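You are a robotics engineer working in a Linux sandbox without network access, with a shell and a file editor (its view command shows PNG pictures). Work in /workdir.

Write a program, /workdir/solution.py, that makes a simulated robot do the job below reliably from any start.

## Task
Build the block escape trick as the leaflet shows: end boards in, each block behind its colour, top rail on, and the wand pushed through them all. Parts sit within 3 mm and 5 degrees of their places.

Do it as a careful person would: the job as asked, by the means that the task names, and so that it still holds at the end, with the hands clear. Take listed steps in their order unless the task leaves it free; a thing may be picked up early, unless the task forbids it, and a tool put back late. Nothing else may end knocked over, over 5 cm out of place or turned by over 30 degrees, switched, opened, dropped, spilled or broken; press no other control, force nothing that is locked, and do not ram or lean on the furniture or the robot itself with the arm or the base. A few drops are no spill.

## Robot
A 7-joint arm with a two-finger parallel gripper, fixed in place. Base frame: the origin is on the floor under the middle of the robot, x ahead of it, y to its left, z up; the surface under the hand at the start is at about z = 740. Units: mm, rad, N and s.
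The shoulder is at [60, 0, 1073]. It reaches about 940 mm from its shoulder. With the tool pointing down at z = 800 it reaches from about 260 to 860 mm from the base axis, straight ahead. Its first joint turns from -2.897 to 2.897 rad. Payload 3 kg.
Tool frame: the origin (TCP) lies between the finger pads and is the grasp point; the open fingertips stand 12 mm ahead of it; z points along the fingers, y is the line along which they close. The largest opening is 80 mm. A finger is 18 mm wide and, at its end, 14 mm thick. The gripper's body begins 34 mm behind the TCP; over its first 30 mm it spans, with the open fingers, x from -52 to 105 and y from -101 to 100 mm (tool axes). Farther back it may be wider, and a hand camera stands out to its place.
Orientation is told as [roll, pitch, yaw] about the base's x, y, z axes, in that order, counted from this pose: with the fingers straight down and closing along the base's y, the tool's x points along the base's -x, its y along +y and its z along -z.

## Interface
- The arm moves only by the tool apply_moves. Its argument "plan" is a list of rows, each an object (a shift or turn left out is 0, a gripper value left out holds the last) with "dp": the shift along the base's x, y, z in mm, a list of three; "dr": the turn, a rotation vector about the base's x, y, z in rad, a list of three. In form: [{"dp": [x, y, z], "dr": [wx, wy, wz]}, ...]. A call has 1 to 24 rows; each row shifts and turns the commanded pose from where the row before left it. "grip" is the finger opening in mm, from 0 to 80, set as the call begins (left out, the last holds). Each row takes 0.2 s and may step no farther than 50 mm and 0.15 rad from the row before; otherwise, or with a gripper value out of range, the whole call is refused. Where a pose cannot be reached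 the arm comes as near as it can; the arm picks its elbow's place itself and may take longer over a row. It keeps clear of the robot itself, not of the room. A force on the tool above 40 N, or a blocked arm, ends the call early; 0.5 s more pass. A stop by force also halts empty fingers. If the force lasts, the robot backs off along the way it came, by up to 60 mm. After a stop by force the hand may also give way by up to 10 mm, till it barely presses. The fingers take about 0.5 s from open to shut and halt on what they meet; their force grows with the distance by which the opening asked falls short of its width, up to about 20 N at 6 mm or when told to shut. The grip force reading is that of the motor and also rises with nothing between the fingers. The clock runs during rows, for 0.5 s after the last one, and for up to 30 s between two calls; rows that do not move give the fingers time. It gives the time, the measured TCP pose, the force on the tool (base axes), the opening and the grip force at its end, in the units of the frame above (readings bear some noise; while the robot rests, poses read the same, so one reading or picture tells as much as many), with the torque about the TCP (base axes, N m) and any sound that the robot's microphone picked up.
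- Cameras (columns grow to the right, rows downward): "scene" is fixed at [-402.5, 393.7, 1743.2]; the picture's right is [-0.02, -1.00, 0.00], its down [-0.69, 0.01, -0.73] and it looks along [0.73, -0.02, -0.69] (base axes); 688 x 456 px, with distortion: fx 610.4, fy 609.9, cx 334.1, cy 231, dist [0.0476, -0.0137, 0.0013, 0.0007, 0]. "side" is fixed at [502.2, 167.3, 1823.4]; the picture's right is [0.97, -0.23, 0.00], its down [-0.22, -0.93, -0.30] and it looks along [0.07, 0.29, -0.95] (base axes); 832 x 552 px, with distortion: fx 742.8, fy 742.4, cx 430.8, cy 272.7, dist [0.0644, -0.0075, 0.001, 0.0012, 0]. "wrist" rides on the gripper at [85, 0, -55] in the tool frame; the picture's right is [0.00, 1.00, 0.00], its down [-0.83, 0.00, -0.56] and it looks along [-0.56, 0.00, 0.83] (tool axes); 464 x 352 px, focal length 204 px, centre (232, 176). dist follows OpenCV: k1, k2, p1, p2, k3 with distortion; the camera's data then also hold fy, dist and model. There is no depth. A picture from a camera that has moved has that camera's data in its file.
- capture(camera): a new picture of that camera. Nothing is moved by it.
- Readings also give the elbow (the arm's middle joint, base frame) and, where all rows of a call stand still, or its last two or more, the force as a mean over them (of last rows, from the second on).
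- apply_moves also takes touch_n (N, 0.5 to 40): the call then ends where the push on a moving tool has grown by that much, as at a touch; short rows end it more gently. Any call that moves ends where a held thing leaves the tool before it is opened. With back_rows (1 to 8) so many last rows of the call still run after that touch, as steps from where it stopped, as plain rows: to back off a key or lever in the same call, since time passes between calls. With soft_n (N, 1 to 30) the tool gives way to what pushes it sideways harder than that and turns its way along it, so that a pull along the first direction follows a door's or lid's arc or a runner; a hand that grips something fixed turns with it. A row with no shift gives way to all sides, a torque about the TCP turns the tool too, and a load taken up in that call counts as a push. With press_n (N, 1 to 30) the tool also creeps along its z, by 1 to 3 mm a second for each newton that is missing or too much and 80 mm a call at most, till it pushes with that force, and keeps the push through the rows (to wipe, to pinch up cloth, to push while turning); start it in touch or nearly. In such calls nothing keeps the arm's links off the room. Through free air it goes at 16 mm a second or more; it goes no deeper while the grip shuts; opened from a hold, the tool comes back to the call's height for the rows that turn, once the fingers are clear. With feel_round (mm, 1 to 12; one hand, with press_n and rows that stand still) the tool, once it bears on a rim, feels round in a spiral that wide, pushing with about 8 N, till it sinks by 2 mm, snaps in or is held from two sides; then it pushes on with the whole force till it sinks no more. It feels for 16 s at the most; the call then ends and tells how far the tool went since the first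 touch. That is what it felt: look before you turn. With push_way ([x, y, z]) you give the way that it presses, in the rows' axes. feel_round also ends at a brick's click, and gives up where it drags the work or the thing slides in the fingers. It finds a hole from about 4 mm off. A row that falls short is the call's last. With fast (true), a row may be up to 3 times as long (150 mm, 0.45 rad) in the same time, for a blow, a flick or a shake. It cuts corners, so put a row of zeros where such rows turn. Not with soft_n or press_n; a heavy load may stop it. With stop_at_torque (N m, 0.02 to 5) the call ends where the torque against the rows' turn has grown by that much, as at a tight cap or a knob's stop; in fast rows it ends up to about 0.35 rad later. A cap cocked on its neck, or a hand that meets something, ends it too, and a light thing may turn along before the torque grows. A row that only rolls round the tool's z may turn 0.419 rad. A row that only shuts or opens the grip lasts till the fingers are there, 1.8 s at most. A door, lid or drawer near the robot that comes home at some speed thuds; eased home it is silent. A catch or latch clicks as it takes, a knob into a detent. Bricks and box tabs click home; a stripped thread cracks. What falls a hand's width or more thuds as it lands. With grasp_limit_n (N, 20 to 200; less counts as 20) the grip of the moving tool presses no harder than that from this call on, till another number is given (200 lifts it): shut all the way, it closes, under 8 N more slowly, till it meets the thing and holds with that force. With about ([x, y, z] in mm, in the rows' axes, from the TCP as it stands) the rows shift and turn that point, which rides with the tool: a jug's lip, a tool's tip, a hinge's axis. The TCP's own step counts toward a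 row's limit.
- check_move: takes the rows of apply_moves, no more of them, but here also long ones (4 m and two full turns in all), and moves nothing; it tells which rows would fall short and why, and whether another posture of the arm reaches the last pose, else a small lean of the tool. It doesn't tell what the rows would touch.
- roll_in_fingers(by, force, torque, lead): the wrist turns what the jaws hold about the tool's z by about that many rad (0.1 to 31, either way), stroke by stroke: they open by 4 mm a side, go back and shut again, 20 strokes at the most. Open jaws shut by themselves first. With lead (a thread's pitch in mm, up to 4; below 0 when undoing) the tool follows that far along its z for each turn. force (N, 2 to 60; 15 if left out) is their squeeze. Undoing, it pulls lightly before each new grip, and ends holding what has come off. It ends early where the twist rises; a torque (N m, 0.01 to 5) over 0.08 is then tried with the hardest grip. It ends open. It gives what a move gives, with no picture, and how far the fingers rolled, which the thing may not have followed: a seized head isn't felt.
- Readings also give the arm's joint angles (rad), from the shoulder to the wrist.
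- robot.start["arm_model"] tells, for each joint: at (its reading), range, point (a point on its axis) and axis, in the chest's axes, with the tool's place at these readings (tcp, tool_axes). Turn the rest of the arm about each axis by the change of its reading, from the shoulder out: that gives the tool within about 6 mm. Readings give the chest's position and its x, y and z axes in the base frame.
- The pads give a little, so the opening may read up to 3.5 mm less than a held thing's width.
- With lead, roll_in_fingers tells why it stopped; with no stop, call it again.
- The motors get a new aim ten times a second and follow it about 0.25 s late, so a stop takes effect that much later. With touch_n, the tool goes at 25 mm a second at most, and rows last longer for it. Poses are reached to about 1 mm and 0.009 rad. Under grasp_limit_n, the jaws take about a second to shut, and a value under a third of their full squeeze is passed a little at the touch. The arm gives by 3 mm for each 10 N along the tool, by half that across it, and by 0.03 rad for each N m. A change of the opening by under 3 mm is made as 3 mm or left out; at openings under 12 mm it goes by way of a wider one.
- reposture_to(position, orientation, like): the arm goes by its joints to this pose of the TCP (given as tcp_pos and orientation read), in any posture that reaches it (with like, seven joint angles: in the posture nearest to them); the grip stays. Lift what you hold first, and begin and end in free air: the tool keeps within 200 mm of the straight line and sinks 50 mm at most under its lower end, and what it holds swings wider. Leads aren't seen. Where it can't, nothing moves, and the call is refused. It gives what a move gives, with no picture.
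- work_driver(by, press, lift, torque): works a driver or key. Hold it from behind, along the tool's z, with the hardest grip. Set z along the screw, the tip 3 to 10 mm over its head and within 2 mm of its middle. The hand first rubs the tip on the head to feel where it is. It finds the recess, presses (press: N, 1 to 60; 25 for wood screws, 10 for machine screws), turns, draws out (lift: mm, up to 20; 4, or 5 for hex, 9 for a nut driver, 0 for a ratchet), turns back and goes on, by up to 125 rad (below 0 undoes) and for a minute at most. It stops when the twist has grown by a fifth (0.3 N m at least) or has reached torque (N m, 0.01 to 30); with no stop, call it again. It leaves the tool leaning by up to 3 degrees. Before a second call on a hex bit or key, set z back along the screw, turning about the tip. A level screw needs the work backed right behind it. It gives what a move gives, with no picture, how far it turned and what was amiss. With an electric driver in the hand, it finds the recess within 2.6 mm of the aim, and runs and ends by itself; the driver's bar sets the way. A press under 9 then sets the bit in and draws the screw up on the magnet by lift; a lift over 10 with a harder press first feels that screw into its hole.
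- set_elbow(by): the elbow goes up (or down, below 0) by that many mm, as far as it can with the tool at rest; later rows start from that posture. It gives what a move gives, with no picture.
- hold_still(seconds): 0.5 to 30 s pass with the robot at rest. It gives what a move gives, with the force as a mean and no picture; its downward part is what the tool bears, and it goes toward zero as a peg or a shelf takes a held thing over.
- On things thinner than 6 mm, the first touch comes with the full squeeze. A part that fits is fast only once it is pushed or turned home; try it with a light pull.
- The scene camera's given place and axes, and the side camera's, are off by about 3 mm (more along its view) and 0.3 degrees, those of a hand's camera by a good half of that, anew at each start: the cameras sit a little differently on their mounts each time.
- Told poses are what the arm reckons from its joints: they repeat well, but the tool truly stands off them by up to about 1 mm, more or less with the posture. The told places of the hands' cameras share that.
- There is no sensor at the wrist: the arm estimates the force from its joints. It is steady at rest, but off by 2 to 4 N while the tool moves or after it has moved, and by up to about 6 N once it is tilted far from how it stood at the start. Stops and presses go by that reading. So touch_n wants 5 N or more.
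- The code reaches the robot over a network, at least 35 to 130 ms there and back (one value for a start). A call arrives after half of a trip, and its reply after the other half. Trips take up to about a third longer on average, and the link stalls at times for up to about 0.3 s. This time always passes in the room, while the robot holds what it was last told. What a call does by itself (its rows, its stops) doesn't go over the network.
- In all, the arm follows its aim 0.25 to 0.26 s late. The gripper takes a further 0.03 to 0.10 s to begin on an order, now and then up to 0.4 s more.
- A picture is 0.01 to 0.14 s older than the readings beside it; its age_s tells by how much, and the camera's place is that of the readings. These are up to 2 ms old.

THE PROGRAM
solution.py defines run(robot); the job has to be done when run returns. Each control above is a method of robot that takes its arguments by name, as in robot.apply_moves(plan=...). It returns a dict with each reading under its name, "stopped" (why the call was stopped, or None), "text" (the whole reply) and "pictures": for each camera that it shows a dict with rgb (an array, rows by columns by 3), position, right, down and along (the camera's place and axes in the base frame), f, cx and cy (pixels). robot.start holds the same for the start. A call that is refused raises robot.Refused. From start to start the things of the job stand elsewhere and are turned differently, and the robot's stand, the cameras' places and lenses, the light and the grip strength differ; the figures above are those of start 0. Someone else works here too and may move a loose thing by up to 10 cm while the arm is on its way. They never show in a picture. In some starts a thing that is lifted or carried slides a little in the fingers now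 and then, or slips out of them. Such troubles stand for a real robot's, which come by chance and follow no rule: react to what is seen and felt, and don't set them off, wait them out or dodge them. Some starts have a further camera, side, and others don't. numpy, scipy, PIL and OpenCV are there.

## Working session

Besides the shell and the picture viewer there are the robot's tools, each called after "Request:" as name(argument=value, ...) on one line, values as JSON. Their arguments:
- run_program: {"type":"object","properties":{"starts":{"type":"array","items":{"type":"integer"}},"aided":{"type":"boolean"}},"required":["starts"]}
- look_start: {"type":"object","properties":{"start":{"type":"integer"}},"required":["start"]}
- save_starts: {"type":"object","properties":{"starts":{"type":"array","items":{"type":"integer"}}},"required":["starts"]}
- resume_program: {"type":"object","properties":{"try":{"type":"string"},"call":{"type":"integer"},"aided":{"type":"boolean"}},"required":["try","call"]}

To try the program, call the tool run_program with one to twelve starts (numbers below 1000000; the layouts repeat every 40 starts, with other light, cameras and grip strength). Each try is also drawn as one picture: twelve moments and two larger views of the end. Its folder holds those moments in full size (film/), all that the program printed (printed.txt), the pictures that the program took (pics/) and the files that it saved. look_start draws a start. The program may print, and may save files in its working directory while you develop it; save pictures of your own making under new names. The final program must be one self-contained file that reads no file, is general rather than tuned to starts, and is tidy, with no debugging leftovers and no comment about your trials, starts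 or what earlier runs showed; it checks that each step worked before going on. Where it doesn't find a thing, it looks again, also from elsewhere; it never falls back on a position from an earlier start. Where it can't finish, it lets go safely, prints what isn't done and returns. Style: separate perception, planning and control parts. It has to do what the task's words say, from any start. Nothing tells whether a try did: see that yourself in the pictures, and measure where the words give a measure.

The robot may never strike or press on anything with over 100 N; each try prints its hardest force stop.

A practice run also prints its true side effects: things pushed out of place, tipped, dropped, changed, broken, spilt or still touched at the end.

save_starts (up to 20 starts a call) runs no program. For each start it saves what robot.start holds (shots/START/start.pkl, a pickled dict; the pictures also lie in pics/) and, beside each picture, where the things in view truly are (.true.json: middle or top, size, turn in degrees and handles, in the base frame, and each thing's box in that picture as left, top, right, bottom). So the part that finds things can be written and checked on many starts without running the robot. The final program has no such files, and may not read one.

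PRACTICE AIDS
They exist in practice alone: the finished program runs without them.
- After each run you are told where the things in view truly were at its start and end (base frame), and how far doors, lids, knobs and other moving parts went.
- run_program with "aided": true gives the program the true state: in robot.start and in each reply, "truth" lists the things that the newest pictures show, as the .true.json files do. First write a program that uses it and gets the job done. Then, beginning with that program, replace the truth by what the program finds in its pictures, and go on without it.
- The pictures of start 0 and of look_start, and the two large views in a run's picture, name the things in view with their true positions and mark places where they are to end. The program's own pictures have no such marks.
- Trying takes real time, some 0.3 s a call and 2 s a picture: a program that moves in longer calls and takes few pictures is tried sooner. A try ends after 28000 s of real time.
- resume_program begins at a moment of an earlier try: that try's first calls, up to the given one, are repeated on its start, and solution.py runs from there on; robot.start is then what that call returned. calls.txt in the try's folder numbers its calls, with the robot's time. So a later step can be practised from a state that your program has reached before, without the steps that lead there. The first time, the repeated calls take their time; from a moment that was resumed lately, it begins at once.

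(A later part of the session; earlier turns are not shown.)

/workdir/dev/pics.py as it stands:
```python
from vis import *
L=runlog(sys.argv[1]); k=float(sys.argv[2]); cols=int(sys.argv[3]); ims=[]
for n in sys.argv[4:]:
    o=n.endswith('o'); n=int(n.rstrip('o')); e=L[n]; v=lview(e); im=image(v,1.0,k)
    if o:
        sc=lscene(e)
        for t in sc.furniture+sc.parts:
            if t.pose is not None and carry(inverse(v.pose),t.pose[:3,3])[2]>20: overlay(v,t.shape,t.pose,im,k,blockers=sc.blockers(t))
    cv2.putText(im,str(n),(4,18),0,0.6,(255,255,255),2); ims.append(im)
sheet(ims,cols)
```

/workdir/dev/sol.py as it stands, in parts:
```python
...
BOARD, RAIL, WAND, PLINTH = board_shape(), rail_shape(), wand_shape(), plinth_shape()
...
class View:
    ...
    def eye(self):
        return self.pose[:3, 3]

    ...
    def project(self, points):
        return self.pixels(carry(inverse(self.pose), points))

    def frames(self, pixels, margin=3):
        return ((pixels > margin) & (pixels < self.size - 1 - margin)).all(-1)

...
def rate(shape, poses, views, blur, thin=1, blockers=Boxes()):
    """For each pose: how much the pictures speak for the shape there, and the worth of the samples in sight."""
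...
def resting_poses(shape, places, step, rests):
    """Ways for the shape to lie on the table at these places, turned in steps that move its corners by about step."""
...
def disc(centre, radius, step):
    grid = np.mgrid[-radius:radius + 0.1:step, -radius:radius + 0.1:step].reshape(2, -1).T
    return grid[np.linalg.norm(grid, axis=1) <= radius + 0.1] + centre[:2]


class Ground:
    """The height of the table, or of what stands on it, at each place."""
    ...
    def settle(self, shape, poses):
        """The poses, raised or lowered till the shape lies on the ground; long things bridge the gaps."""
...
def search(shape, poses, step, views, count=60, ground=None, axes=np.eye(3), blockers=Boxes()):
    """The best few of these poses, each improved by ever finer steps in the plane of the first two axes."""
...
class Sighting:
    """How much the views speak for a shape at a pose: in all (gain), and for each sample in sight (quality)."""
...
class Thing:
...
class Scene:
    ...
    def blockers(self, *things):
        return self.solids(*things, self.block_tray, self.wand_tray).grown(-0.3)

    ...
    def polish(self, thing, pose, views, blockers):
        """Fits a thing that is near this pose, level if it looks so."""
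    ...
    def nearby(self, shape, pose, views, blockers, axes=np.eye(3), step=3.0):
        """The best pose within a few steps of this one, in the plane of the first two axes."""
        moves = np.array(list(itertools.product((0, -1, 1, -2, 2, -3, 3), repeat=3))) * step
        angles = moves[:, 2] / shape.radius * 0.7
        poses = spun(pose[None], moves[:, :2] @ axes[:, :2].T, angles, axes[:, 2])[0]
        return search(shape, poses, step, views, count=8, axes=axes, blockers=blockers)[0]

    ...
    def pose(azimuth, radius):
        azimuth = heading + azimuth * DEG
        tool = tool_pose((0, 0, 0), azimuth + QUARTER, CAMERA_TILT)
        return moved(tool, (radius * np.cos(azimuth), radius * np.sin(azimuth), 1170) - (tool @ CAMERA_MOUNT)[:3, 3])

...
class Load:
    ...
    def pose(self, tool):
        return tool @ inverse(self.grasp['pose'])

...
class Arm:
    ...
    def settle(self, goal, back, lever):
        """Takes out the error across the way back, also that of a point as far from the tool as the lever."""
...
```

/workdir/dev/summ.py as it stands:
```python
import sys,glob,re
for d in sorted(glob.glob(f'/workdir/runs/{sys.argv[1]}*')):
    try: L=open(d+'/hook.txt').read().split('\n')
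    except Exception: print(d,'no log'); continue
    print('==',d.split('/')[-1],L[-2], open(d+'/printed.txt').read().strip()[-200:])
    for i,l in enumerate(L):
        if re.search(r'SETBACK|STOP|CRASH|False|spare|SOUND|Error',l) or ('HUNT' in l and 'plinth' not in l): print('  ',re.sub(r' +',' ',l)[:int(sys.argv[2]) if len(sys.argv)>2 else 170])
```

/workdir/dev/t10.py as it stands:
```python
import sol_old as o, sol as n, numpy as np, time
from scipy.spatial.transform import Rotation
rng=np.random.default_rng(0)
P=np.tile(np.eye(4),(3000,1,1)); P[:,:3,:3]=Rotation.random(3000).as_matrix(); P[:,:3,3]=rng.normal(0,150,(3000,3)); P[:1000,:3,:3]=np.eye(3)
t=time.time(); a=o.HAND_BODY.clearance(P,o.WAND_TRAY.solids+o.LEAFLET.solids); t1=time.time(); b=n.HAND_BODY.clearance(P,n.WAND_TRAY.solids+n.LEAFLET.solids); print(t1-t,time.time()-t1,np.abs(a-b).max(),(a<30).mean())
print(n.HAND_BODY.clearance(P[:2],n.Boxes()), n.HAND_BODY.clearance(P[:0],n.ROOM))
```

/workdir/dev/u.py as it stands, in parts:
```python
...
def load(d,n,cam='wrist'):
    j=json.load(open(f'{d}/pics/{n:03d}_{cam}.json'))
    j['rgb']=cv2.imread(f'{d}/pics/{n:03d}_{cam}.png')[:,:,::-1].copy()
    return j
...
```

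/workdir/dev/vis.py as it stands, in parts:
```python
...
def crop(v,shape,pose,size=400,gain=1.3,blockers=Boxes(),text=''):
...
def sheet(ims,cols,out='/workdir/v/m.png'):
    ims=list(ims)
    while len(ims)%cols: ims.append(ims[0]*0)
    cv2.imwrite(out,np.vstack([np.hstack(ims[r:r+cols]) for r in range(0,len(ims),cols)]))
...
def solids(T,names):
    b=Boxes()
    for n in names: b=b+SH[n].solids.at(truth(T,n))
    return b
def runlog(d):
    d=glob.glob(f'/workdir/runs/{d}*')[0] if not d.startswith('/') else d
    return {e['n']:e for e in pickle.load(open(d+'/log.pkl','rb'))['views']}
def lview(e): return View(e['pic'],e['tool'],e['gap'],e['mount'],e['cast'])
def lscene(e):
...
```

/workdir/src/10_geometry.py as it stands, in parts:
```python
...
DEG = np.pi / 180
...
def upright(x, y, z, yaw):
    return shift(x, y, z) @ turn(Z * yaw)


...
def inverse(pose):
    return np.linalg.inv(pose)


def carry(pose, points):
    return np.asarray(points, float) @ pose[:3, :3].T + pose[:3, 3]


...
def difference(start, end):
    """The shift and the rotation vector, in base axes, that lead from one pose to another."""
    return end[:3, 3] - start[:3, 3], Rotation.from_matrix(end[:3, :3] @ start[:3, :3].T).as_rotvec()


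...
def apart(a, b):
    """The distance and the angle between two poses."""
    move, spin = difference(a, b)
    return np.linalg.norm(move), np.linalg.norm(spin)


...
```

```bash
cd /workdir/dev; echo "print(np.abs(np.maximum(a,-5)-np.maximum(b,-5)).max())" >> t10.py; python3 t10.py | tail -1; grep -v 'plinth True\|  held' ../runs/012_start14/hook.txt | sed -n 14,200p | cut -c1-215 | sed 's/  */ /g' | awk 'NR<14 || (NR>28 && NR<62)'
```

```text
0.075400668978574
[47s c22 p10] locate end board True [691.9 128.2 774.1] q55/0.24 err [-0.1 -0.8 0.1] 0.5
[47s c22 p10] locate end board True [696.8 208. 774.1] q55/0.27 err [-0.2 -1. 0.1] -0.0
[49s c24 p11] track end board True [ 0.1 -0.1 -0.1] [-0.1 -0.1 -0.2] q27/0.34 err [-0. -0.7 0. ] 0.3 
[56s c27 p11] SEIZE end board w12 gap26 at [0. 0. 9.] r644 tw-15 p-0 ro0 read 11.8 off [0.3 0. 0.9] [ 0. -0. 0.]
[69s c35 p12] INSERT r625 tw-78 p-1 ro-0 mouth [-0.3 -0.6 0.7] [-0.2 -0.4 -0.3] -> [-0.1 -0.3 0.9] [0.3 0. 0.1] n1 end [0.3 0.2 0. ] [ 0. 0.3 -0.1] touch [0.6, 1.0, 1.9]
[72s c38 p13] track end board True [ 0.4 0.6 -0.2] [-0. 0. -0.2] q39/0.56 err [-0.5 -1. -0.4] -0.0 SEAT [ 0.4 0.6 -0.2] [-0. 0. -0.2]
[79s c41 p14] track end board True [ 0. -0.1 -0.2] [0.1 0.3 0.2] q38/0.35 err [-0. -1. -0.1] 0.2 
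[85s c44 p14] SEIZE end board w44 gap58 at [-0. 0. 6.] r670 tw68 p0 ro0 read 43.7 off [0.1 0. 0. ] [0. 0. 0.]
[98s c52 p15] SETBACK in insert : the end board did not go in felt [ -0.3 0.1 -13.4] [-0.1 0.4 -0. ] [-0.7, 0.7, -0.2] gap 43.7
[99s c53 p15] STOP None ['out of reach, approached as far as the arm can: row 1'] [446.6, -92.0, 836.6] [-0.2, 0.6, -0.6] 43.7 [0.417, 0.103, -0.609, 2.735, 0.204, 0.321, -0.471]
[106s c58 p16] INSERT r397 tw18 p-0 ro0 mouth [ 0.1 -0.2 0.4] [0.2 0. 0. ] -> [ 0.1 -0.2 0.4] [0.2 0. 0. ] n0 end [-0.5 -0.4 0.6] [-0.2 0. -0. ] touch [0.0, 0.8, 2.7]
[108s c61 p17] track end board True [-0.5 -0.2 0.8] [0. 0.1 0.8] q30/0.35 err [-1.3 -0.3 0.8] 0.9 SEAT [-0.5 -0.2 0.8] [0. 0.1 0.8]
[114s c63 p18] track yellow block True [ 0.2 0.1 -0.3] [-0.1 -0.1 0.3] q47/0.44 err [-0.2 -1. -0.5] 0.8 
[210s c129 p32] track green block True [0. 0. 0.1] [-0.1 0.3 0.3] q55/0.45 err [-0.4 -0.9 -0.3] 0.1 
[216s c132 p32] SEIZE green block w32 gap46 at [-0. 0. 6.] r593 tw64 p0 ro0 read 31.4 off [-0.3 0. 0.1] [ 0. -0. 0.]
[228s c139 p33] INSERT r424 tw17 p-1 ro-0 mouth [ 0.3 -0.4 -0. ] [0.1 0.2 0.3] -> [ 0.3 -0.4 -0. ] [0.1 0.2 0.3] n0 end [-0.1 -0.2 0. ] [-0. 0.2 -0.3] touch [0.5, 1.2, 3.3]
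[231s c142 p34] track green block True [ 4.1 -0.2 0.6] [-0. 0. -0.6] q28/0.47 err [ 3.5 -0.1 0.6] -0.5 SEAT [ 4.1 -0.2 0.6] [-0. 0. -0.6]
[233s c144 p35] track green block True [-0.6 -0. 0.6] [-0. -0. 0.3] q27/0.44 err [ 2.9 -0.2 1.1] -0.2 
[238s c147 p35] SEIZE green block w32 gap46 at [-0. 0. 6.] r426 tw17 p-0 ro0 read 31.4 off [0.6 0. 0.2] [ 0. -0.1 0. ]
[251s c157 p36] SETBACK in insert : the green block did not go in felt [ 0.3 0. -6.6] [ 0.1 -0.3 -0.1] [-0.2, -0.4, 0.3] gap 31.4
[259s c163 p37] SETBACK in insert : the green block did not go in felt [-0.1 0.3 -6.7] [-0. -0. -0.1] [-0.3, 0.8, -0.4] gap 31.4
[266s c168 p38] INSERT r426 tw17 p-1 ro-0 mouth [ 0.2 -0.3 -0.8] [-0.2 0. 0.5] -> [ 0.2 -0.3 -0.8] [-0.2 0. 0.5] n0 end [-0.7 -0.1 0.2] [ 0.2 0.1 -0.4] touch [0.0, 1.0, 0.8]
[269s c171 p39] track green block True [3.9 0. 0.8] [-0. -0. -0.7] q28/0.48 err [ 3.3 -0.1 0.5] -0.6 SEAT [3.9 0. 0.8] [-0. -0. -0.7]
[271s c173 p40] track green block True [-0.7 -0. 0.7] [-0. -0. -0.1] q28/0.46 err [ 2.7 -0.2 1.2] -0.8 
[276s c176 p40] SEIZE green block w32 gap46 at [-0. 0. 6.] r426 tw16 p-0 ro0 read 31.4 off [ 0.6 0. -0.2] [ 0. -0.1 0. ]
[285s c183 p41] INSERT r426 tw17 p-2 ro-0 mouth [ 0.4 -0.2 -0.1] [-0.1 -0.1 -0.2] -> [ 0.4 -0.2 -0.1] [-0.1 -0.1 -0.2] n0 end [-1.3 0.1 0.9] [0.2 0. 0.1] touch [0.1, -0.1, 1.6]
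[288s c186 p42] track green block True [ 3.5 -0. 0.6] [-0. -0. 0.1] q26/0.43 err [3.1 0.1 0.4] 0.2 SEAT [ 3.5 -0. 0.6] [-0. -0. 0.1]
[290s c188 p43] track green block True [-0.4 -0.1 0.7] [-0. -0. -0.2] q27/0.46 err [ 2.7 -0. 1.1] -0.0 
[296s c191 p43] SEIZE green block w32 gap46 at [-0. 0. 6.] r426 tw17 p-0 ro-0 read 31.4 off [ 0.4 0. -0.2] [0. 0.1 0. ]
[307s c198 p44] INSERT r426 tw17 p-1 ro-0 mouth [ 0.3 0.3 -0. ] [ 0.3 0.2 -0.2] -> [ 0.3 0.3 -0. ] [ 0.3 0.2 -0.2] n0 end [-0.8 0.2 0.7] [-0.2 0.2 0.1] touch [1.0, 1.2, 1.1]
[310s c201 p45] track green block True [4.2 0.2 0.5] [-0. -0. 0.] q29/0.48 err [3.6 0.2 0.2] 0.1 SEAT [4.2 0.2 0.5] [-0. -0. 0.]
[312s c203 p46] track green block True [-0.4 0. 0.6] [-0. -0. -0.] q29/0.46 err [3.2 0.2 0.9] 0.1 
[317s c206 p46] SEIZE green block w32 gap46 at [-0. 0. 6.] r426 tw17 p-0 ro-0 read 31.4 off [0.8 0. 0.3] [ 0. -0.3 0. ]
[327s c214 p47] INSERT r427 tw17 p-2 ro-0 mouth [ 0.9 0.2 -0.1] [ 0.1 -0.2 0.2] -> [ 0.2 -0.4 0.2] [ 0.1 -0.2 0.2] n1 end [-1.4 -0.3 0.5] [-0.1 -0.2 -0.2] touch [0.1, 0.3, 2.2]
[331s c217 p48] track green block True [3.9 0.1 0.4] [-0. 0. -0.1] q27/0.45 err [3.3 0.2 0.3] -0.1 SEAT [3.9 0.1 0.4] [-0. 0. -0.1]
[333s c219 p49] track green block True [-0.1 -0.1 0.4] [-0. 0. -0.1] q29/0.46 err [3.2 0.1 0.7] -0.2 
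[339s c222 p49] SEIZE green block w32 gap46 at [-0. 0. 6.] r427 tw17 p0 ro0 read 31.4 off [-0.3 0. -0.1] [0. 0.1 0. ]
[348s c229 p50] INSERT r427 tw17 p-1 ro0 mouth [0.1 0.2 0.2] [-0.2 -0. -0.3] -> [0.1 0.2 0.2] [-0.2 -0. -0.3] n0 end [-1. 0.2 0.4] [ 0.2 -0. 0.3] touch [-0.3, 0.9, 0.0]
[351s c232 p51] track green block True [3.9 0.3 0.7] [ 0. -0. 0.1] q27/0.45 err [ 3.6 -0.5 0.5] 0.1 SEAT [3.9 0.3 0.7] [ 0. -0. 0.1]
[354s c234 p52] track green block True [-0.8 0. 0.7] [ 0. -0. -0.4] q29/0.48 err [ 2.8 -0.5 1.3] -0.3 
[359s c237 p52] SEIZE green block w32 gap46 at [-0. 0. 6.] r426 tw16 p-0 ro-0 read 31.4 off [-0. 0. -0.] [0. 0.1 0. ]
[368s c244 p53] INSERT r427 tw17 p-1 ro-1 mouth [-0.1 -0.2 -0.1] [-0.1 0.1 0.1] -> [-0.1 -0.2 -0.1] [-0.1 0.1 0.1] n0 end [-1.2 0.2 0.7] [ 0.1 0.1 -0.1] touch [0.6, 1.4, 2.0]
[372s c247 p54] track green block True [4. 0.2 0.4] [-0. 0. -0.3] q30/0.50 err [ 3.4 -0.2 0.3] -0.3 SEAT [4. 0.2 0.4] [-0. 0. -0.3]
[373s c249 p55] track green block True [-0.6 0.1 0.8] [ 0. -0. -0.1] q31/0.50 err [ 2.8 -0.2 1.1] -0.4 
[379s c252 p55] SEIZE green block w32 gap46 at [-0. 0. 6.] r426 tw16 p-0 ro-0 read 31.4 off [-0.2 0. 0.2] [0. 0. 0.]
[388s c259 p56] INSERT r427 tw17 p-1 ro-0 mouth [-0.2 0.2 0.2] [ 0.3 0.2 -0. ] -> [-0.2 0.2 0.2] [ 0.3 0.2 -0. ] n0 end [-1. 0.1 0.4] [-0.3 0.2 -0. ] touch [-1.1, 1.2, 1.5]
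```

```bash
cd /workdir/dev; cat > crops.py <<'E'
from vis import *
# crops.py RUN name size n...  : crop round the thing at its pose after tracking in that picture (raw and overlay)
d=glob.glob(f'/workdir/runs/{sys.argv[1]}*')[0]; LL=pickle.load(open(d+'/log.pkl','rb')); L={e['n']:e for e in LL['views']}
name=sys.argv[2]; size=int(sys.argv[3]); ims=[]
for n in map(int,sys.argv[4:]):
    e=L[n]; v=lview(e); sc=lscene(e)
    ev=[x for x in LL['events'] if x['pic']==n and x['name']==name and x['kind'] in('track','held','plinth')]
    for k,t in enumerate([t for t in sc.furniture+sc.parts if t.name==name and t.pose is not None]):
        P=t.pose
        for x in ev:
            if apart(x['pose'],t.pose)[0]<40: P=x['pose']
        if carry(inverse(v.pose),P[:3,3])[2]<20 or not v.frames(v.project(P[:3,3])): continue
        ims.append(crop(v,t.shape,P,size,1.5,sc.blockers(t),str(n)))
sheet(ims,min(len(ims),1400//size))
E
python3 crops.py 012_start14 'green block' 400 34 35 39
```

```text
(no output)
```

View /workdir/v/m.png

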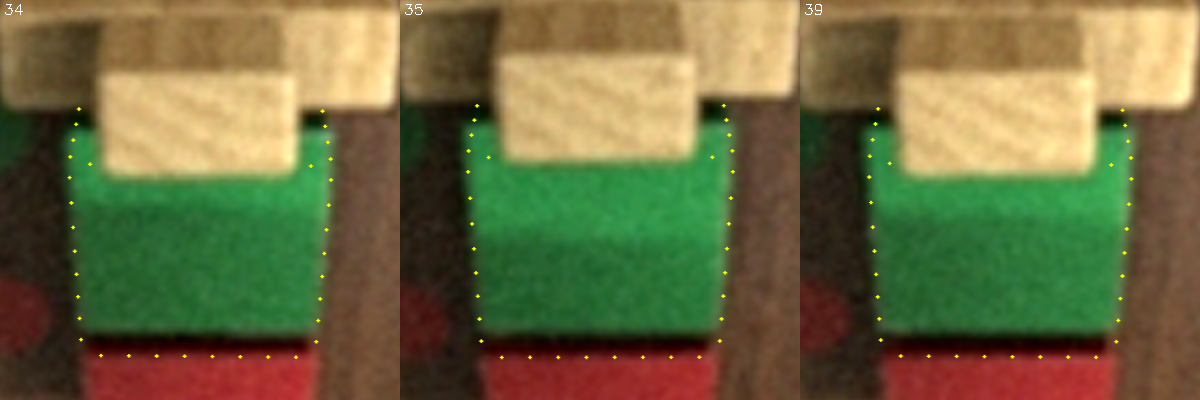

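```bash
cd /workdir/dev; cat > t11.py <<'E'
from vis import *
L=runlog('012_start14')
for n in (34,39,42):
    e=L[n]; sc=lscene(e); v=lview(e); t=sc.blocks['green']; bl=sc.blockers(t); P=t.pose
    for nm,p in (('before',P),('nearby',sc.nearby(t.shape,P,[v],bl))):
        s=sc.polish(t,p,[v],bl); print(n,nm,difference(P,p)[0],difference(P,s.pose)[0],s.gain,s.sight,s.match)
    s=Sighting(t.shape,P,[v],bl); print(s.gain,s.sight)
E
python3 t11.py;  grep -v 'plinth True\|  held' ../runs/012_start11/hook.txt | sed -n 1,200p | cut -c1-200 | sed 's/  */ /g' | awk '(NR>13 && NR<29) || (NR>62 && NR<85)'
```

```text
34 before [0. 0. 0.] [-0.2   0.35  0.12] 22.76145455351636 49.0 0.8120119621690023
34 nearby [ 3.  -0.5  0. ] [4.01 0.68 0.58] 27.868893808678617 59.66666603088379 0.7232697459036349
22.33773710664081 49.0
39 before [0. 0. 0.] [-0.2  -0.14  0.01] 21.95658118671708 49.0 0.7654315995232548
39 nearby [3.5 0.7 0. ] [3.83 0.16 0.8 ] 28.297140106752334 59.66666603088379 0.706072480813489
20.879202424517445 55.66666603088379
42 before [0. 0. 0.] [-0.31  0.01  0.2 ] 21.02670660825663 49.0 0.826607607117632
42 nearby [3.   1.67 0.  ] [3.46 0.34 0.65] 26.14989980083534 59.66666603088379 0.7611288640280494
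20.858552096930175 49.0
[51s c22 p10] locate end board True [259.7 835.2 774.4] q48/0.24 err [-0.3 -0.8 0.4] -0.3
[51s c22 p10] locate end board True [304.3 638.4 767.8] q16/0.15 err [ -27.7 -161.6 -6.2] 82.0
[66s c24 p11] track end board True [ 0.4 -0.3 -0.4] [0.1 0.1 0.4] q19/0.45 err [-0.5 -0.4 -0. ] 0.1 
[71s c27 p11] SEIZE end board w12 gap26 at [0. 1.1 8.6] r858 tw168 p35 ro0 read 11.8 off [-0.4 0. -0.3] [ 0. -0.2 0. ]
[84s c34 p12] INSERT r617 tw130 p35 ro0 spare end [ 0.2 -0.7 -0.3] [-0.1 -0.1 0.4] touch [1.2, 0.2, 1.4]
[90s c38 p13] track end board True [ 0. -0. -0.1] [ 0. 0. -0.2] q29/0.37 err [ 0.5 -0.4 0.5] -0.2 
[96s c41 p13] SEIZE end board w12 gap26 at [0. 0. 9.] r618 tw130 p-0 ro0 read 11.8 off [-0.8 0. 0.6] [ 0. -0.1 0. ]
[109s c49 p14] INSERT r635 tw174 p-0 ro0 mouth [-0.8 0.4 -0.2] [-0.3 0.2 -0. ] -> [ 0.2 -0.3 0. ] [-0.1 -0.4 -0. ] n1 end [-0.1 0.5 0.1] [-0.4 -0.1 0. ] touch [-0.3, -0.2, -0.3]
[113s c52 p15] track end board True [-0.5 -0. 0.2] [ 0. 0. -0.6] q19/0.28 err [-0.7 0.8 0.3] -0.5 SEAT [-0.5 -0. 0.2] [ 0. 0. -0.6]
[125s c55 p16] track end board True [-4.8 11.8 -7.1] [ 7.6 6.9 -4.7] q15/0.22 err [-114.2 107.4 -6.4] -77.8 
[125s c55 p16] SETBACK in carry_on : there is no way to take hold of the end board 
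[127s c56 p16] HUNT end board
[134s c60 p18] locate end board True [407.9 531.6 787.1] q14/0.26 err [-2.1 0.6 1.1] 0.5
[140s c62 p19] track yellow block True [-0. -0.1 -0. ] [-0. 0. 0.] q59/0.60 err [-0.1 -0.6 -0.3] 0.5 
[146s c65 p19] SEIZE yellow block w32 gap46 at [-3.1 0. 8.5] r796 tw-9 p-20 ro-0 read 31.6 off [ 0.7 0. -0.1] [0. 0.3 0. ]
[347s c178 p44] track red block True [0.2 0.4 0.5] [-0. -0. -1.3] q103/0.54 err [ 0.1 -0.3 -0.4] 0.1 SEAT [ 0.3 -0.3 -0.2] [-0. -0.1 -0.1]
[347s c178 p44] track green block True [0.5 0.3 0.7] [-0. -0. -0.1] q84/0.43 err [ 0.1 -0.5 -0.4] 0.0 SEAT [ 0.2 -0.1 -0.3] [ 0. -0.1 -0.2]
[347s c178 p44] track blue block True [-0.3 0.2 -0. ] [ 0. -0.1 -0.2] q93/0.45 err [-0.2 -0.1 -0.4] -0.0 SEAT [ 0.4 0.4 -0.3] [ 0. -0.2 -0.2]
[347s c178 p44] track orange block True [0.5 0.7 0.4] [ 0. -0. -1.] q97/0.55 err [-0.2 0.6 -0.4] 0.1 SEAT [ 0.4 0.5 -0.3] [ 0. -0.1 -0.1]
[347s c178 p44] track purple block True [ 0.8 -0.6 -1.1] [ 0. -0. -0.7] q89/0.49 err [ 0.2 -0.2 -0.3] 0.1 SEAT [ 0.1 -0.1 -0.1] [-0.1 0. -0. ]
[347s c178 p44] track end board True [0. 0.1 0.4] [ 0. -0. 0.6] q2/0.05 err [-0.7 -0.7 0.3] 0.2 SEAT [-0.5 0.1 0.5] [ 0. 0. -0.]
[347s c178 p44] track end board False [-0. 0. 0.] [ 0. -0. 0.] q0/0.01 err [-2.1 -1. 0.8] 0.6 SEAT [-1.4 -1. 1. ] [-1.4 1.8 0.4]
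[347s c178 p44] HUNT end board
[355s c182 p46] locate end board False 
[363s c186 p48] locate end board False 
[374s c190 p50] locate end board False 
[384s c194 p52] locate end board False 
[395s c198 p54] locate end board False 
[405s c202 p56] locate end board False 
[416s c206 p58] locate end board False 
[427s c210 p60] locate top rail True [716.7 467.9 761.7] q186/0.58 err [-0.3 -0.1 -0.3] 0.2
[427s c210 p60] locate end board True [546.7 485.3 763.6] q24/0.22 err [136.7 -46.7 -22.4] -89.9
[427s c210 p60] SETBACK in carry_on : there is no way to take hold of the end board 
[427s c210 p60] HUNT end board
[439s c214 p62] locate end board False 
[447s c218 p64] locate end board False 
[458s c222 p66] locate end board False 
```

```bash
cd /workdir/dev; python3 pics.py 012_start11 1.5 2 9 10 43 44o
```

```text
(no output)
```

View /workdir/v/m.png

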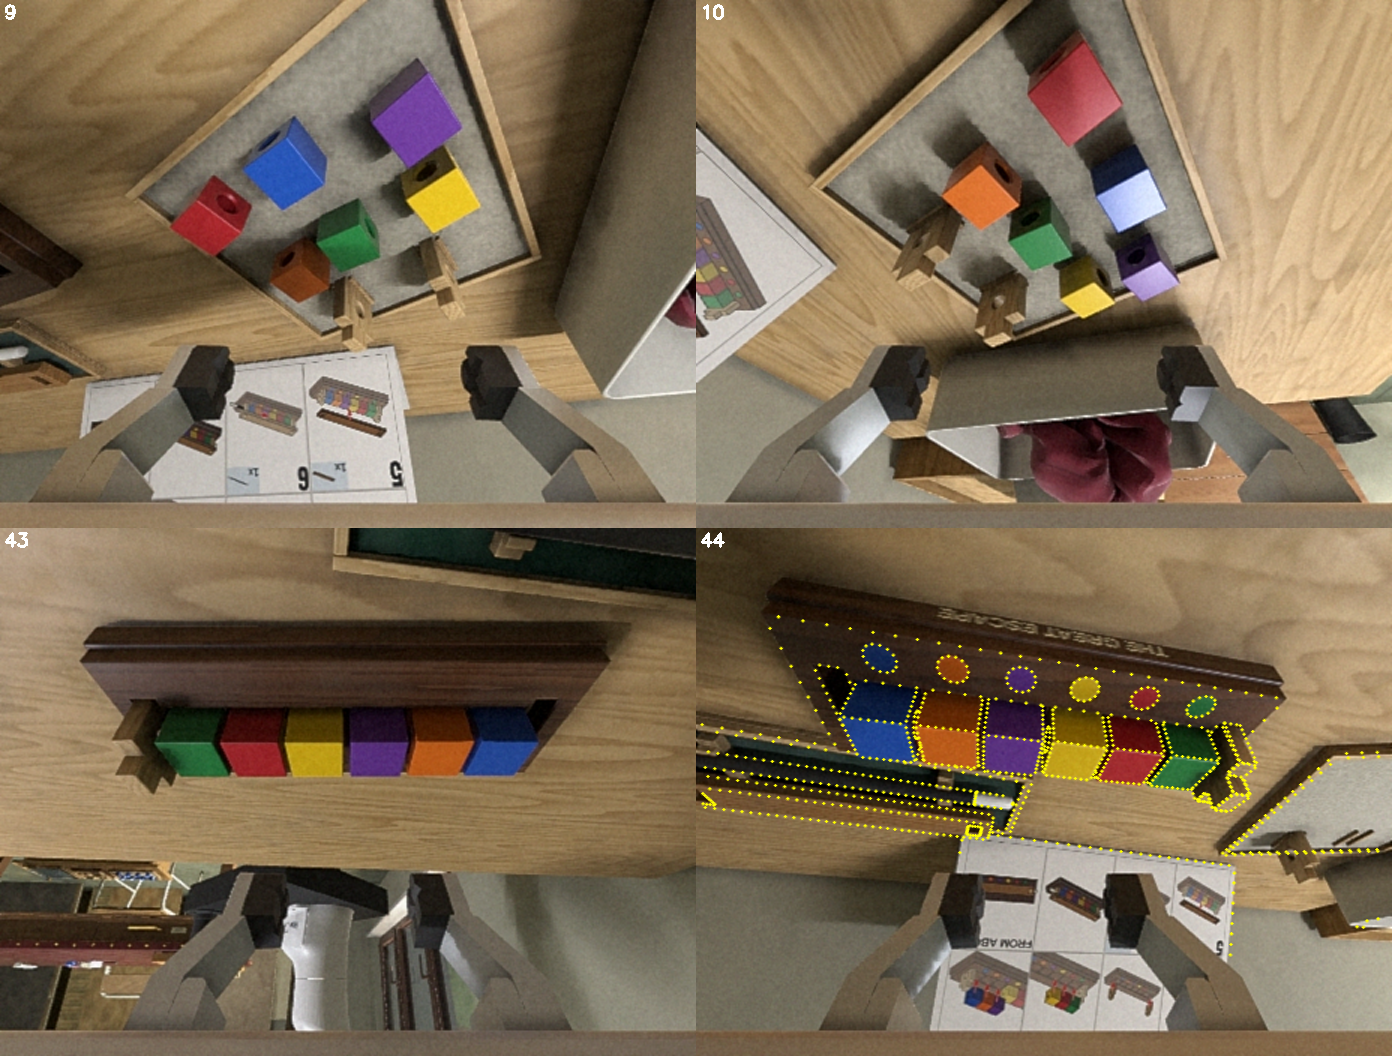

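```bash
cd /workdir/dev; cat > t12.py <<'E'
from vis import *
import time
def tb(e): return [upright(*t['centre'],t['yaw']*DEG) for t in e['truth'] if t['name']=='end board' and t.get('tilt',0)<3]
def desc(sc,t,p,vs):
    bl=sc.blockers(t); s=sc.polish(t,p,vs,bl); return s
rows=[]
for d in sorted(glob.glob('/workdir/runs/01[12]_*/log.pkl')):
    run=d.split('/')[-2]; L=runlog(run)
    pairs=[(9,10)]+([(n,n+1) for n in (17,45,47,49,51,53,55,57,59,61,63,65,67,69,71,73,75,77,79,81)] if run=='012_start11' else [])
    for ns in pairs:
        e=L[ns[1]+1 if ns==(9,10) else ns[1]]; sc=lscene(e); vs=[lview(L[n]) for n in ns]
        T=[]
        for n in ns:
            for p in tb(L[n]):
                if not any(apart(p,q)[0]<5 for q in T): T.append(p)
        v=vs[1]; ray=v.pose[:3,:3]@[0,-.15,1]; c=v.eye+ray*(755-v.eye[2])/ray[2]
        if ns==(9,10): c=sc.block_tray.pose[:3,3]
        t=sc.boards[0]; out=''
        for i,p in enumerate(T):
            if np.linalg.norm(p[:2,3]-c[:2])>150: continue
            sc.boards[1].pose=T[1-i] if len(T)>1 else None; t.pose=None
            s=desc(sc,t,p,vs); out+=' T g%.0f q%.2f m%.2f'%(s.gain,s.quality,s.match)
        sc.boards[0].pose,sc.boards[1].pose=(T+[None,None])[:2]
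        ph=Thing('phantom',BOARD); sc.parts.append(ph); t0=time.time()
        poses=resting_poses(BOARD,disc(c,140,5),7,BOARD.rests); g=Ground(sc.solids(ph)); g.settle(BOARD,poses)
        b=search(BOARD,poses,5,vs,ground=g)
        for p in b[:3]:
            s=desc(sc,ph,p,vs); out+=' | F g%.0f q%.2f m%.2f d%.0f up%.1f'%(s.gain,s.quality,s.match,min([apart(s.pose,q)[0] for q in T]+[999]),abs(s.pose[2,2]))
        print(run[4:],ns,out,'%.1f'%(time.time()-t0),flush=True)
E
python3 t12.py
```

```text
start0 (9, 10)  T g53 q0.26 m0.62 T g50 q0.22 m0.53 | F g23 q0.11 m0.29 d84 up0.0 | F g15 q0.10 m0.27 d126 up0.0 | F g20 q0.15 m0.31 d132 up0.0 3.1
start5 (9, 10)  T g60 q0.31 m0.60 T g51 q0.24 m0.52 | F g16 q0.12 m0.25 d139 up0.0 | F g16 q0.12 m0.24 d139 up0.0 | F g11 q0.08 m0.26 d140 up0.0 3.0
start11 (9, 10)  T g47 q0.23 m0.60 T g63 q0.28 m0.66 | F g15 q0.14 m0.29 d162 up0.0 | F g16 q0.15 m0.21 d164 up0.0 | F g15 q0.10 m0.37 d174 up0.2 2.8
start11 (17, 18)  | F g17 q0.09 m0.38 d117 up0.3 | F g9 q0.04 m0.25 d86 up0.0 | F g8 q0.05 m0.36 d143 up0.2 3.1
start11 (45, 46)  T g36 q0.28 m0.68 | F g4 q0.04 m0.32 d139 up0.0 | F g7 q0.03 m0.33 d148 up0.1 | F g3 q0.03 m0.30 d137 up0.0 3.1
start11 (47, 48)  T g27 q0.20 m0.67 | F g11 q0.07 m0.26 d102 up0.0 | F g0 q0.00 m0.18 d112 up0.0 | F g5 q0.04 m0.19 d136 up0.0 2.9
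start11 (49, 50)  T g33 q0.24 m0.69 | F g9 q0.05 m0.37 d160 up0.1 | F g8 q0.05 m0.28 d155 up0.2 | F g5 q0.03 m0.22 d132 up0.0 3.0
start11 (51, 52)  T g23 q0.21 m0.68 | F g10 q0.07 m0.33 d29 up0.0 | F g3 q0.03 m0.31 d24 up0.0 | F g4 q0.03 m0.19 d114 up0.0 2.9
start11 (53, 54)  T g19 q0.24 m0.69 | F g6 q0.06 m0.39 d34 up0.0 | F g-1 q-0.00 m0.19 d192 up0.0 | F g0 q0.00 m0.18 d217 up0.0 2.3
start11 (55, 56)  | F g12 q0.07 m0.42 d90 up0.0 | F g12 q0.07 m0.42 d90 up0.0 | F g13 q0.07 m0.37 d82 up0.0 2.3
start11 (57, 58)  | F g6 q0.03 m0.28 d276 up0.0 | F g6 q0.05 m0.24 d398 up0.0 | F g-3 q-0.02 m0.16 d254 up0.0 2.7
start11 (59, 60)  | F g8 q0.05 m0.38 d213 up0.0 | F g3 q0.02 m0.39 d186 up0.0 | F g6 q0.03 m0.38 d231 up0.0 3.1
start11 (61, 62)  T g19 q0.20 m0.67 | F g-4 q-0.02 m0.33 d226 up0.0 | F g-3 q-0.01 m0.36 d183 up0.1 | F g-4 q-0.02 m0.21 d105 up0.0 3.1
start11 (63, 64)  T g26 q0.19 m0.65 | F g17 q0.10 m0.35 d238 up0.0 | F g17 q0.10 m0.36 d237 up0.0 | F g20 q0.12 m0.37 d236 up0.0 2.9
start11 (65, 66)  T g28 q0.22 m0.69 | F g-1 q-0.01 m0.28 d174 up0.0 | F g-8 q-0.09 m0.49 d187 up0.0 | F g1 q0.00 m0.33 d171 up0.0 2.9
start11 (67, 68)  | F g17 q0.11 m0.24 d317 up0.0 | F g16 q0.10 m0.22 d315 up0.0 | F g20 q0.12 m0.26 d301 up0.0 2.9
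start11 (69, 70)  T g29 q0.25 m0.68 | F g10 q0.06 m0.29 d136 up0.0 | F g13 q0.10 m0.24 d132 up0.0 | F g9 q0.06 m0.25 d134 up0.0 2.7
start11 (71, 72)  | F g14 q0.07 m0.26 d246 up0.0 | F g14 q0.07 m0.26 d247 up0.0 | F g14 q0.09 m0.32 d288 up0.2 1.6
start11 (73, 74)  | F g8 q0.07 m0.37 d273 up0.0 | F g10 q0.10 m0.37 d272 up0.0 | F g-0 q-0.00 m0.28 d204 up0.0 2.4
start11 (75, 76)  | F g28 q0.29 m0.51 d444 up0.2 | F g39 q0.45 m0.61 d447 up0.3 | F g27 q0.28 m0.51 d444 up0.2 2.2
start11 (77, 78)  | F g28 q0.16 m0.41 d456 up0.0 | F g27 q0.15 m0.41 d456 up0.0 | F g27 q0.15 m0.42 d456 up0.0 2.4
start11 (79, 80)  | F g34 q0.22 m0.37 d457 up0.0 | F g29 q0.16 m0.34 d455 up0.0 | F g29 q0.16 m0.34 d455 up0.0 2.8
start11 (81, 82)  | F g33 q0.19 m0.44 d441 up0.0 | F g37 q0.24 m0.45 d445 up0.0 | F g27 q0.15 m0.38 d442 up1.0 3.0
start14 (9, 10)  T g54 q0.27 m0.64 T g55 q0.24 m0.53 | F g12 q0.09 m0.32 d130 up0.0 | F g12 q0.09 m0.33 d130 up0.0 | F g15 q0.09 m0.24 d107 up0.0 3.3
start22 (9, 10)  T g63 q0.31 m0.73 T g53 q0.23 m0.62 | F g12 q0.06 m0.30 d82 up0.0 | F g1 q0.01 m0.22 d130 up0.0 | F g11 q0.07 m0.19 d132 up0.0 2.8
start23 (9, 10)  T g70 q0.35 m0.71 T g64 q0.28 m0.63 | F g14 q0.09 m0.30 d111 up0.0 | F g8 q0.06 m0.25 d127 up0.0 | F g9 q0.07 m0.23 d150 up0.0 3.0
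```

```bash
cd /workdir/dev; cat > t13.py <<'E'
from vis import *
L=runlog('012_start11'); sc=lscene(L[11]); vs=[lview(L[n]) for n in (9,10)]
T=upright(332,800,774.5,-26*DEG); t=sc.boards[1]; t.pose=None; c=sc.block_tray.pose[:3,3]; print(c,np.linalg.norm((c-T[:3,3])[:2]))
poses=resting_poses(BOARD,disc(c,140,5),7,BOARD.rests); g=Ground(sc.solids(t)); g.settle(BOARD,poses); print(len(poses))
gain,_=rate(BOARD,poses,vs,2.5,1+len(BOARD.edges)//70)
d=np.linalg.norm(poses[:,:3,3]-T[:3,3],axis=1)+36*np.abs(np.abs(poses[:,:3,:3])-np.abs(T[:3,:3])).max((1,2))
o=np.argsort(-gain); r=np.nonzero(d[o]<8)[0][:5]; print(r,gain[o[r]],gain[o[[0,10,100,1000]]],len(BOARD.edges))
for b in (2.5,1.7,1.2,.8,.5): print(b,rate(BOARD,T[None],vs,b,1)[0],rate(BOARD,poses[o[:3]],vs,b,1)[0])
print(poses[o[:300:30],:3,3])
E
python3 t13.py; python3 pics.py 012_start11 1.0 3 75 76 77o 79 80 81o
```

```text
[264.6  756.05 739.42] 80.45875274226755
204927
[ 559  869 2905 6443 7437] [ 6.23  4.23 -2.38 -7.83 -8.98] [30.09 22.01 13.79  3.61] 160
2.5 [27.99] [23.38 21.71 22.81]
1.7 [42.86] [23.64 21.07 17.69]
1.2 [52.02] [19.62 16.04  9.14]
0.8 [56.42] [11.54  7.48 -1.4 ]
0.5 [56.42] [ 6.99  4.21 -7.1 ]
[[269.6  631.05 762.  ]
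 [294.6  646.05 767.95]
 [269.6  631.05 768.5 ]
 [289.6  646.05 767.95]
 [159.6  691.05 774.45]
 [309.6  626.05 767.95]
 [359.6  701.05 780.95]
 [299.6  636.05 767.95]
 [249.6  626.05 762.  ]
 [249.6  641.05 762.  ]]
```

View /workdir/v/m.png

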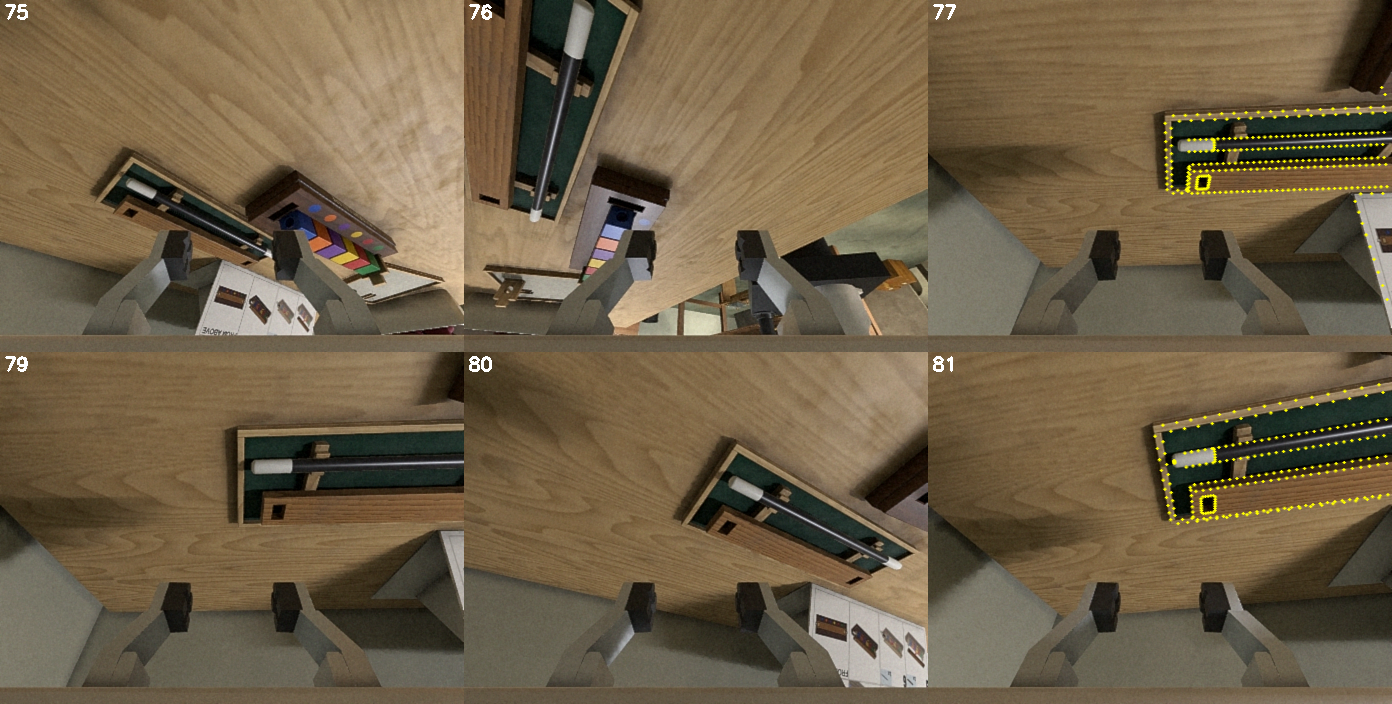

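```bash
cd /workdir/dev; grep -v 'plinth True' ../runs/012_start22/hook.txt | cut -c1-200 | sed 's/  */ /g' | grep -A14 'INSPECT' | tail -7; grep -v 'plinth True' ../runs/012_start22/hook.txt | cut -c1-200 | sed 's/  */ /g' | grep -A8 'HUNT top' ; echo; for s in 23 14; do grep -v 'plinth True' ../runs/012_start$s/hook.txt | cut -c1-230 | sed 's/  */ /g' | grep -B4 -A8 'SEIZE wand'; done; python3 summ.py 012_start23 250 | head -12
```

```text
[350s c190 p42] track end board True [0. 0.3 0. ] [ 0.1 -0.1 1.2] q38/0.27 err [ 0.6 -0.3 0.4] 0.9 SEAT [-0.2 0.4 0.2] [ 0.1 -0.1 0.7]
[350s c190 p42] SETBACK in carry_on : there is no way to take hold of the top rail 
[350s c190 p42] HUNT top rail
[376s c195 p44] locate top rail True [888.8 291.7 761.6] q259/0.64 err [-0.2 -0.3 -0.4] 0.2
[389s c197 p45] track top rail True [0.1 0.1 0.2] [-0.1 0.1 -0.1] q95/0.56 err [-0.4 -0.3 -0.1] 0.1 
[403s c200 p45] SEIZE top rail w40 gap46 at [121.4 1.7 7.7] r838 tw-75 p-10 ro12 read 38.8 off [ 0.5 -0. 1.5] [-0. -0.1 0. ]
[405s c202 p45] SETBACK in deliver : there is nowhere to set the top rail down 
[350s c190 p42] HUNT top rail
[376s c195 p44] locate top rail True [888.8 291.7 761.6] q259/0.64 err [-0.2 -0.3 -0.4] 0.2
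[389s c197 p45] track top rail True [0.1 0.1 0.2] [-0.1 0.1 -0.1] q95/0.56 err [-0.4 -0.3 -0.1] 0.1 
[403s c200 p45] SEIZE top rail w40 gap46 at [121.4 1.7 7.7] r838 tw-75 p-10 ro12 read 38.8 off [ 0.5 -0. 1.5] [-0. -0.1 0. ]
[405s c202 p45] SETBACK in deliver : there is nowhere to set the top rail down 
[412s c203 p45] SETBACK in deliver : there is nowhere to set the top rail down 
[412s c203 p45] SETBACK in deliver : there is nowhere to set the top rail down 
[412s c203 p45] SETBACK in deliver : there is nowhere to set the top rail down 
[412s c203 p45] SETBACK in deliver : there is nowhere to set the top rail down 

[425s c243 p57] plinth False [-0.3 -0.6 -0.3] [-0. -0. -0.] q-0.03 err [-0. 0.2 -0. ] 0.1
[431s c247 p57] INSERT r606 tw179 p-1 ro-0 mouth [-0.2 0.9 0.9] [-0. -0.1 0. ] -> [-0.5 -0.1 0.3] [-0. -0.1 -0.1] n1 end [-0.2 0.7 0.3] [ 0. 0. -0.] touch [-0.1, -0.2, 2.3]
[434s c250 p58] track top rail True [-0.6 0.7 0.1] [-0. -0.1 -0.2] q93/0.57 err [-0.6 -0.2 -0.7] -0.1 SEAT [-0.6 0.7 0.1] [-0. -0.1 -0.2]
[445s c252 p59] track wand True [-0.7 -0.3 -0. ] [-0. -0.1 0.1] q61/0.39 err [ 1.2 0.2 -0.6] 0.1 
[456s c255 p59] SEIZE wand w12 gap26 at [-5. -0.7 3.9] r729 tw106 p-0 ro10 read 10.6 off [-0.7 -0. -0.1] [-0. -0.1 0. ]
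[459s c257 p59] HUNT plinth
[467s c261 p61] SETBACK in travel : there is no clear way 
[470s c262 p61] STOP None ['out of reach, approached as far as the arm can: row 1'] [488.1, 382.9, 985.5] [0.8, 0.2, 0.4] 10.6 [1.543, 0.33, -0.918, 2.002, 0.487, 1.068, -2.265]
[470s c262 p61] HUNT plinth
[477s c266 p63] SETBACK in travel : there is no clear way 
[479s c267 p63] STOP None ['out of reach, approached as far as the arm can: row 1'] [489.5, 382.4, 985.3] [-0.2, -0.5, 0.7] 10.6 [1.442, 0.293, -0.803, 2.007, 0.429, 1.04, -2.22]
[479s c267 p63] HUNT plinth
[487s c271 p65] SETBACK in travel : there is no clear way 
[739s c498 p105] plinth False [-0. 0.2 -0.5] [ 0. -0. 0.1] q-0.03 err [-2.2 -0.2 -0.3] -0.4
[746s c503 p105] INSERT r508 tw193 p-1 ro-0 mouth [-0.5 -0.3 1.9] [-0.4 -0.4 -0. ] -> [-0. 0.3 1.7] [ 0.1 -0.1 -0. ] n2 end [ 0.5 -0.2 0.4] [-0.1 -0.4 -0.1] touch [-1.3, 1.4, 1.5]
[749s c506 p106] track top rail True [-0.4 0.6 -0.4] [-0. 0.1 -0.1] q65/0.57 err [-1.6 -0.8 -1.2] -0.3 SEAT [-0.4 0.6 -0.4] [-0. 0.1 -0.1]
[757s c508 p107] track wand True [-1.8 -0.5 0.1] [ 0. -0.1 0.1] q43/0.29 err [-0.3 -1.5 -0.6] 0.2 
[767s c511 p107] SEIZE wand w12 gap26 at [ 5. -0.7 3.9] r740 tw122 p-1 ro10 read 10.4 off [-0.1 -0. 0. ] [-0. -0.4 0. ]
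[770s c513 p107] HUNT plinth
[778s c517 p109] SETBACK in travel : there is no clear way 
[781s c518 p109] STOP None ['out of reach, approached as far as the arm can: row 1'] [564.5, -173.5, 985.2] [-1.6, 0.7, 0.5] 10.4 [0.6, 0.18, -1.004, 2.159, 0.387, 0.997, -2.218]
[781s c518 p109] HUNT plinth
[788s c522 p111] SETBACK in travel : there is no clear way 
[790s c523 p111] STOP None ['out of reach, approached as far as the arm can: row 1'] [565.0, -174.1, 985.0] [-0.2, 1.4, -0.9] 10.4 [0.649, 0.197, -1.054, 2.159, 0.396, 0.998, -2.234]
[790s c523 p111] HUNT plinth
[797s c527 p113] SETBACK in travel : there is no clear way 
== 012_start23 [649s c333 p91] cpu 262 Not finished: there is no clear way. Not in place: wand.
   [131s c70 p18] SETBACK in insert : the yellow block did not go in felt [-0.6 0.1 -6.4] [-0.1 -0.2 -0.1] [-0.3, 0.3, 0.5] gap 31.8
   [218s c125 p29] SETBACK in insert : the green block did not go in felt [ 0.2 0.4 -6.3] [-0.3 -0.1 -0. ] [0.5, -0.8, 0.6] gap 31.7
   [279s c162 p36] SETBACK in insert : the orange block did not go in felt [-0.1 -0.2 -5.8] [-0.2 -0.5 0. ] [-0.1, -1.0, -0.9] gap 31.7
   [320s c188 p40] SETBACK in insert : the purple block did not go in felt [ 0.7 1.1 -6.8] [0.2 0. 0. ] [-0.7, -0.2, 0.3] gap 31.7
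   [330s c195 p41] SETBACK in insert : the purple block did not go in felt [-0.1 0.4 -6.6] [0. 0. 0.] [-0.1, -0.8, 1.6] gap 31.7
   [339s c202 p42] SETBACK in insert : the purple block did not go in felt [ 0.1 -0.8 -7.3] [0. 0.1 0.1] [0.5, 0.0, 3.6] gap 31.7
   [385s c225 p48] plinth False [-0.7 0.5 -0. ] [ 0. -0. -0.1] q-0.03 err [ 0.5 -0. 0.1] 0.1
   [393s c229 p50] locate plinth False 
   [400s c233 p52] locate plinth False 
   [410s c237 p54] locate plinth False 
   [425s c243 p57] plinth False [-0.3 -0.6 -0.3] [-0. -0. -0.] q-0.03 err [-0. 0.2 -0. ] 0.1
```

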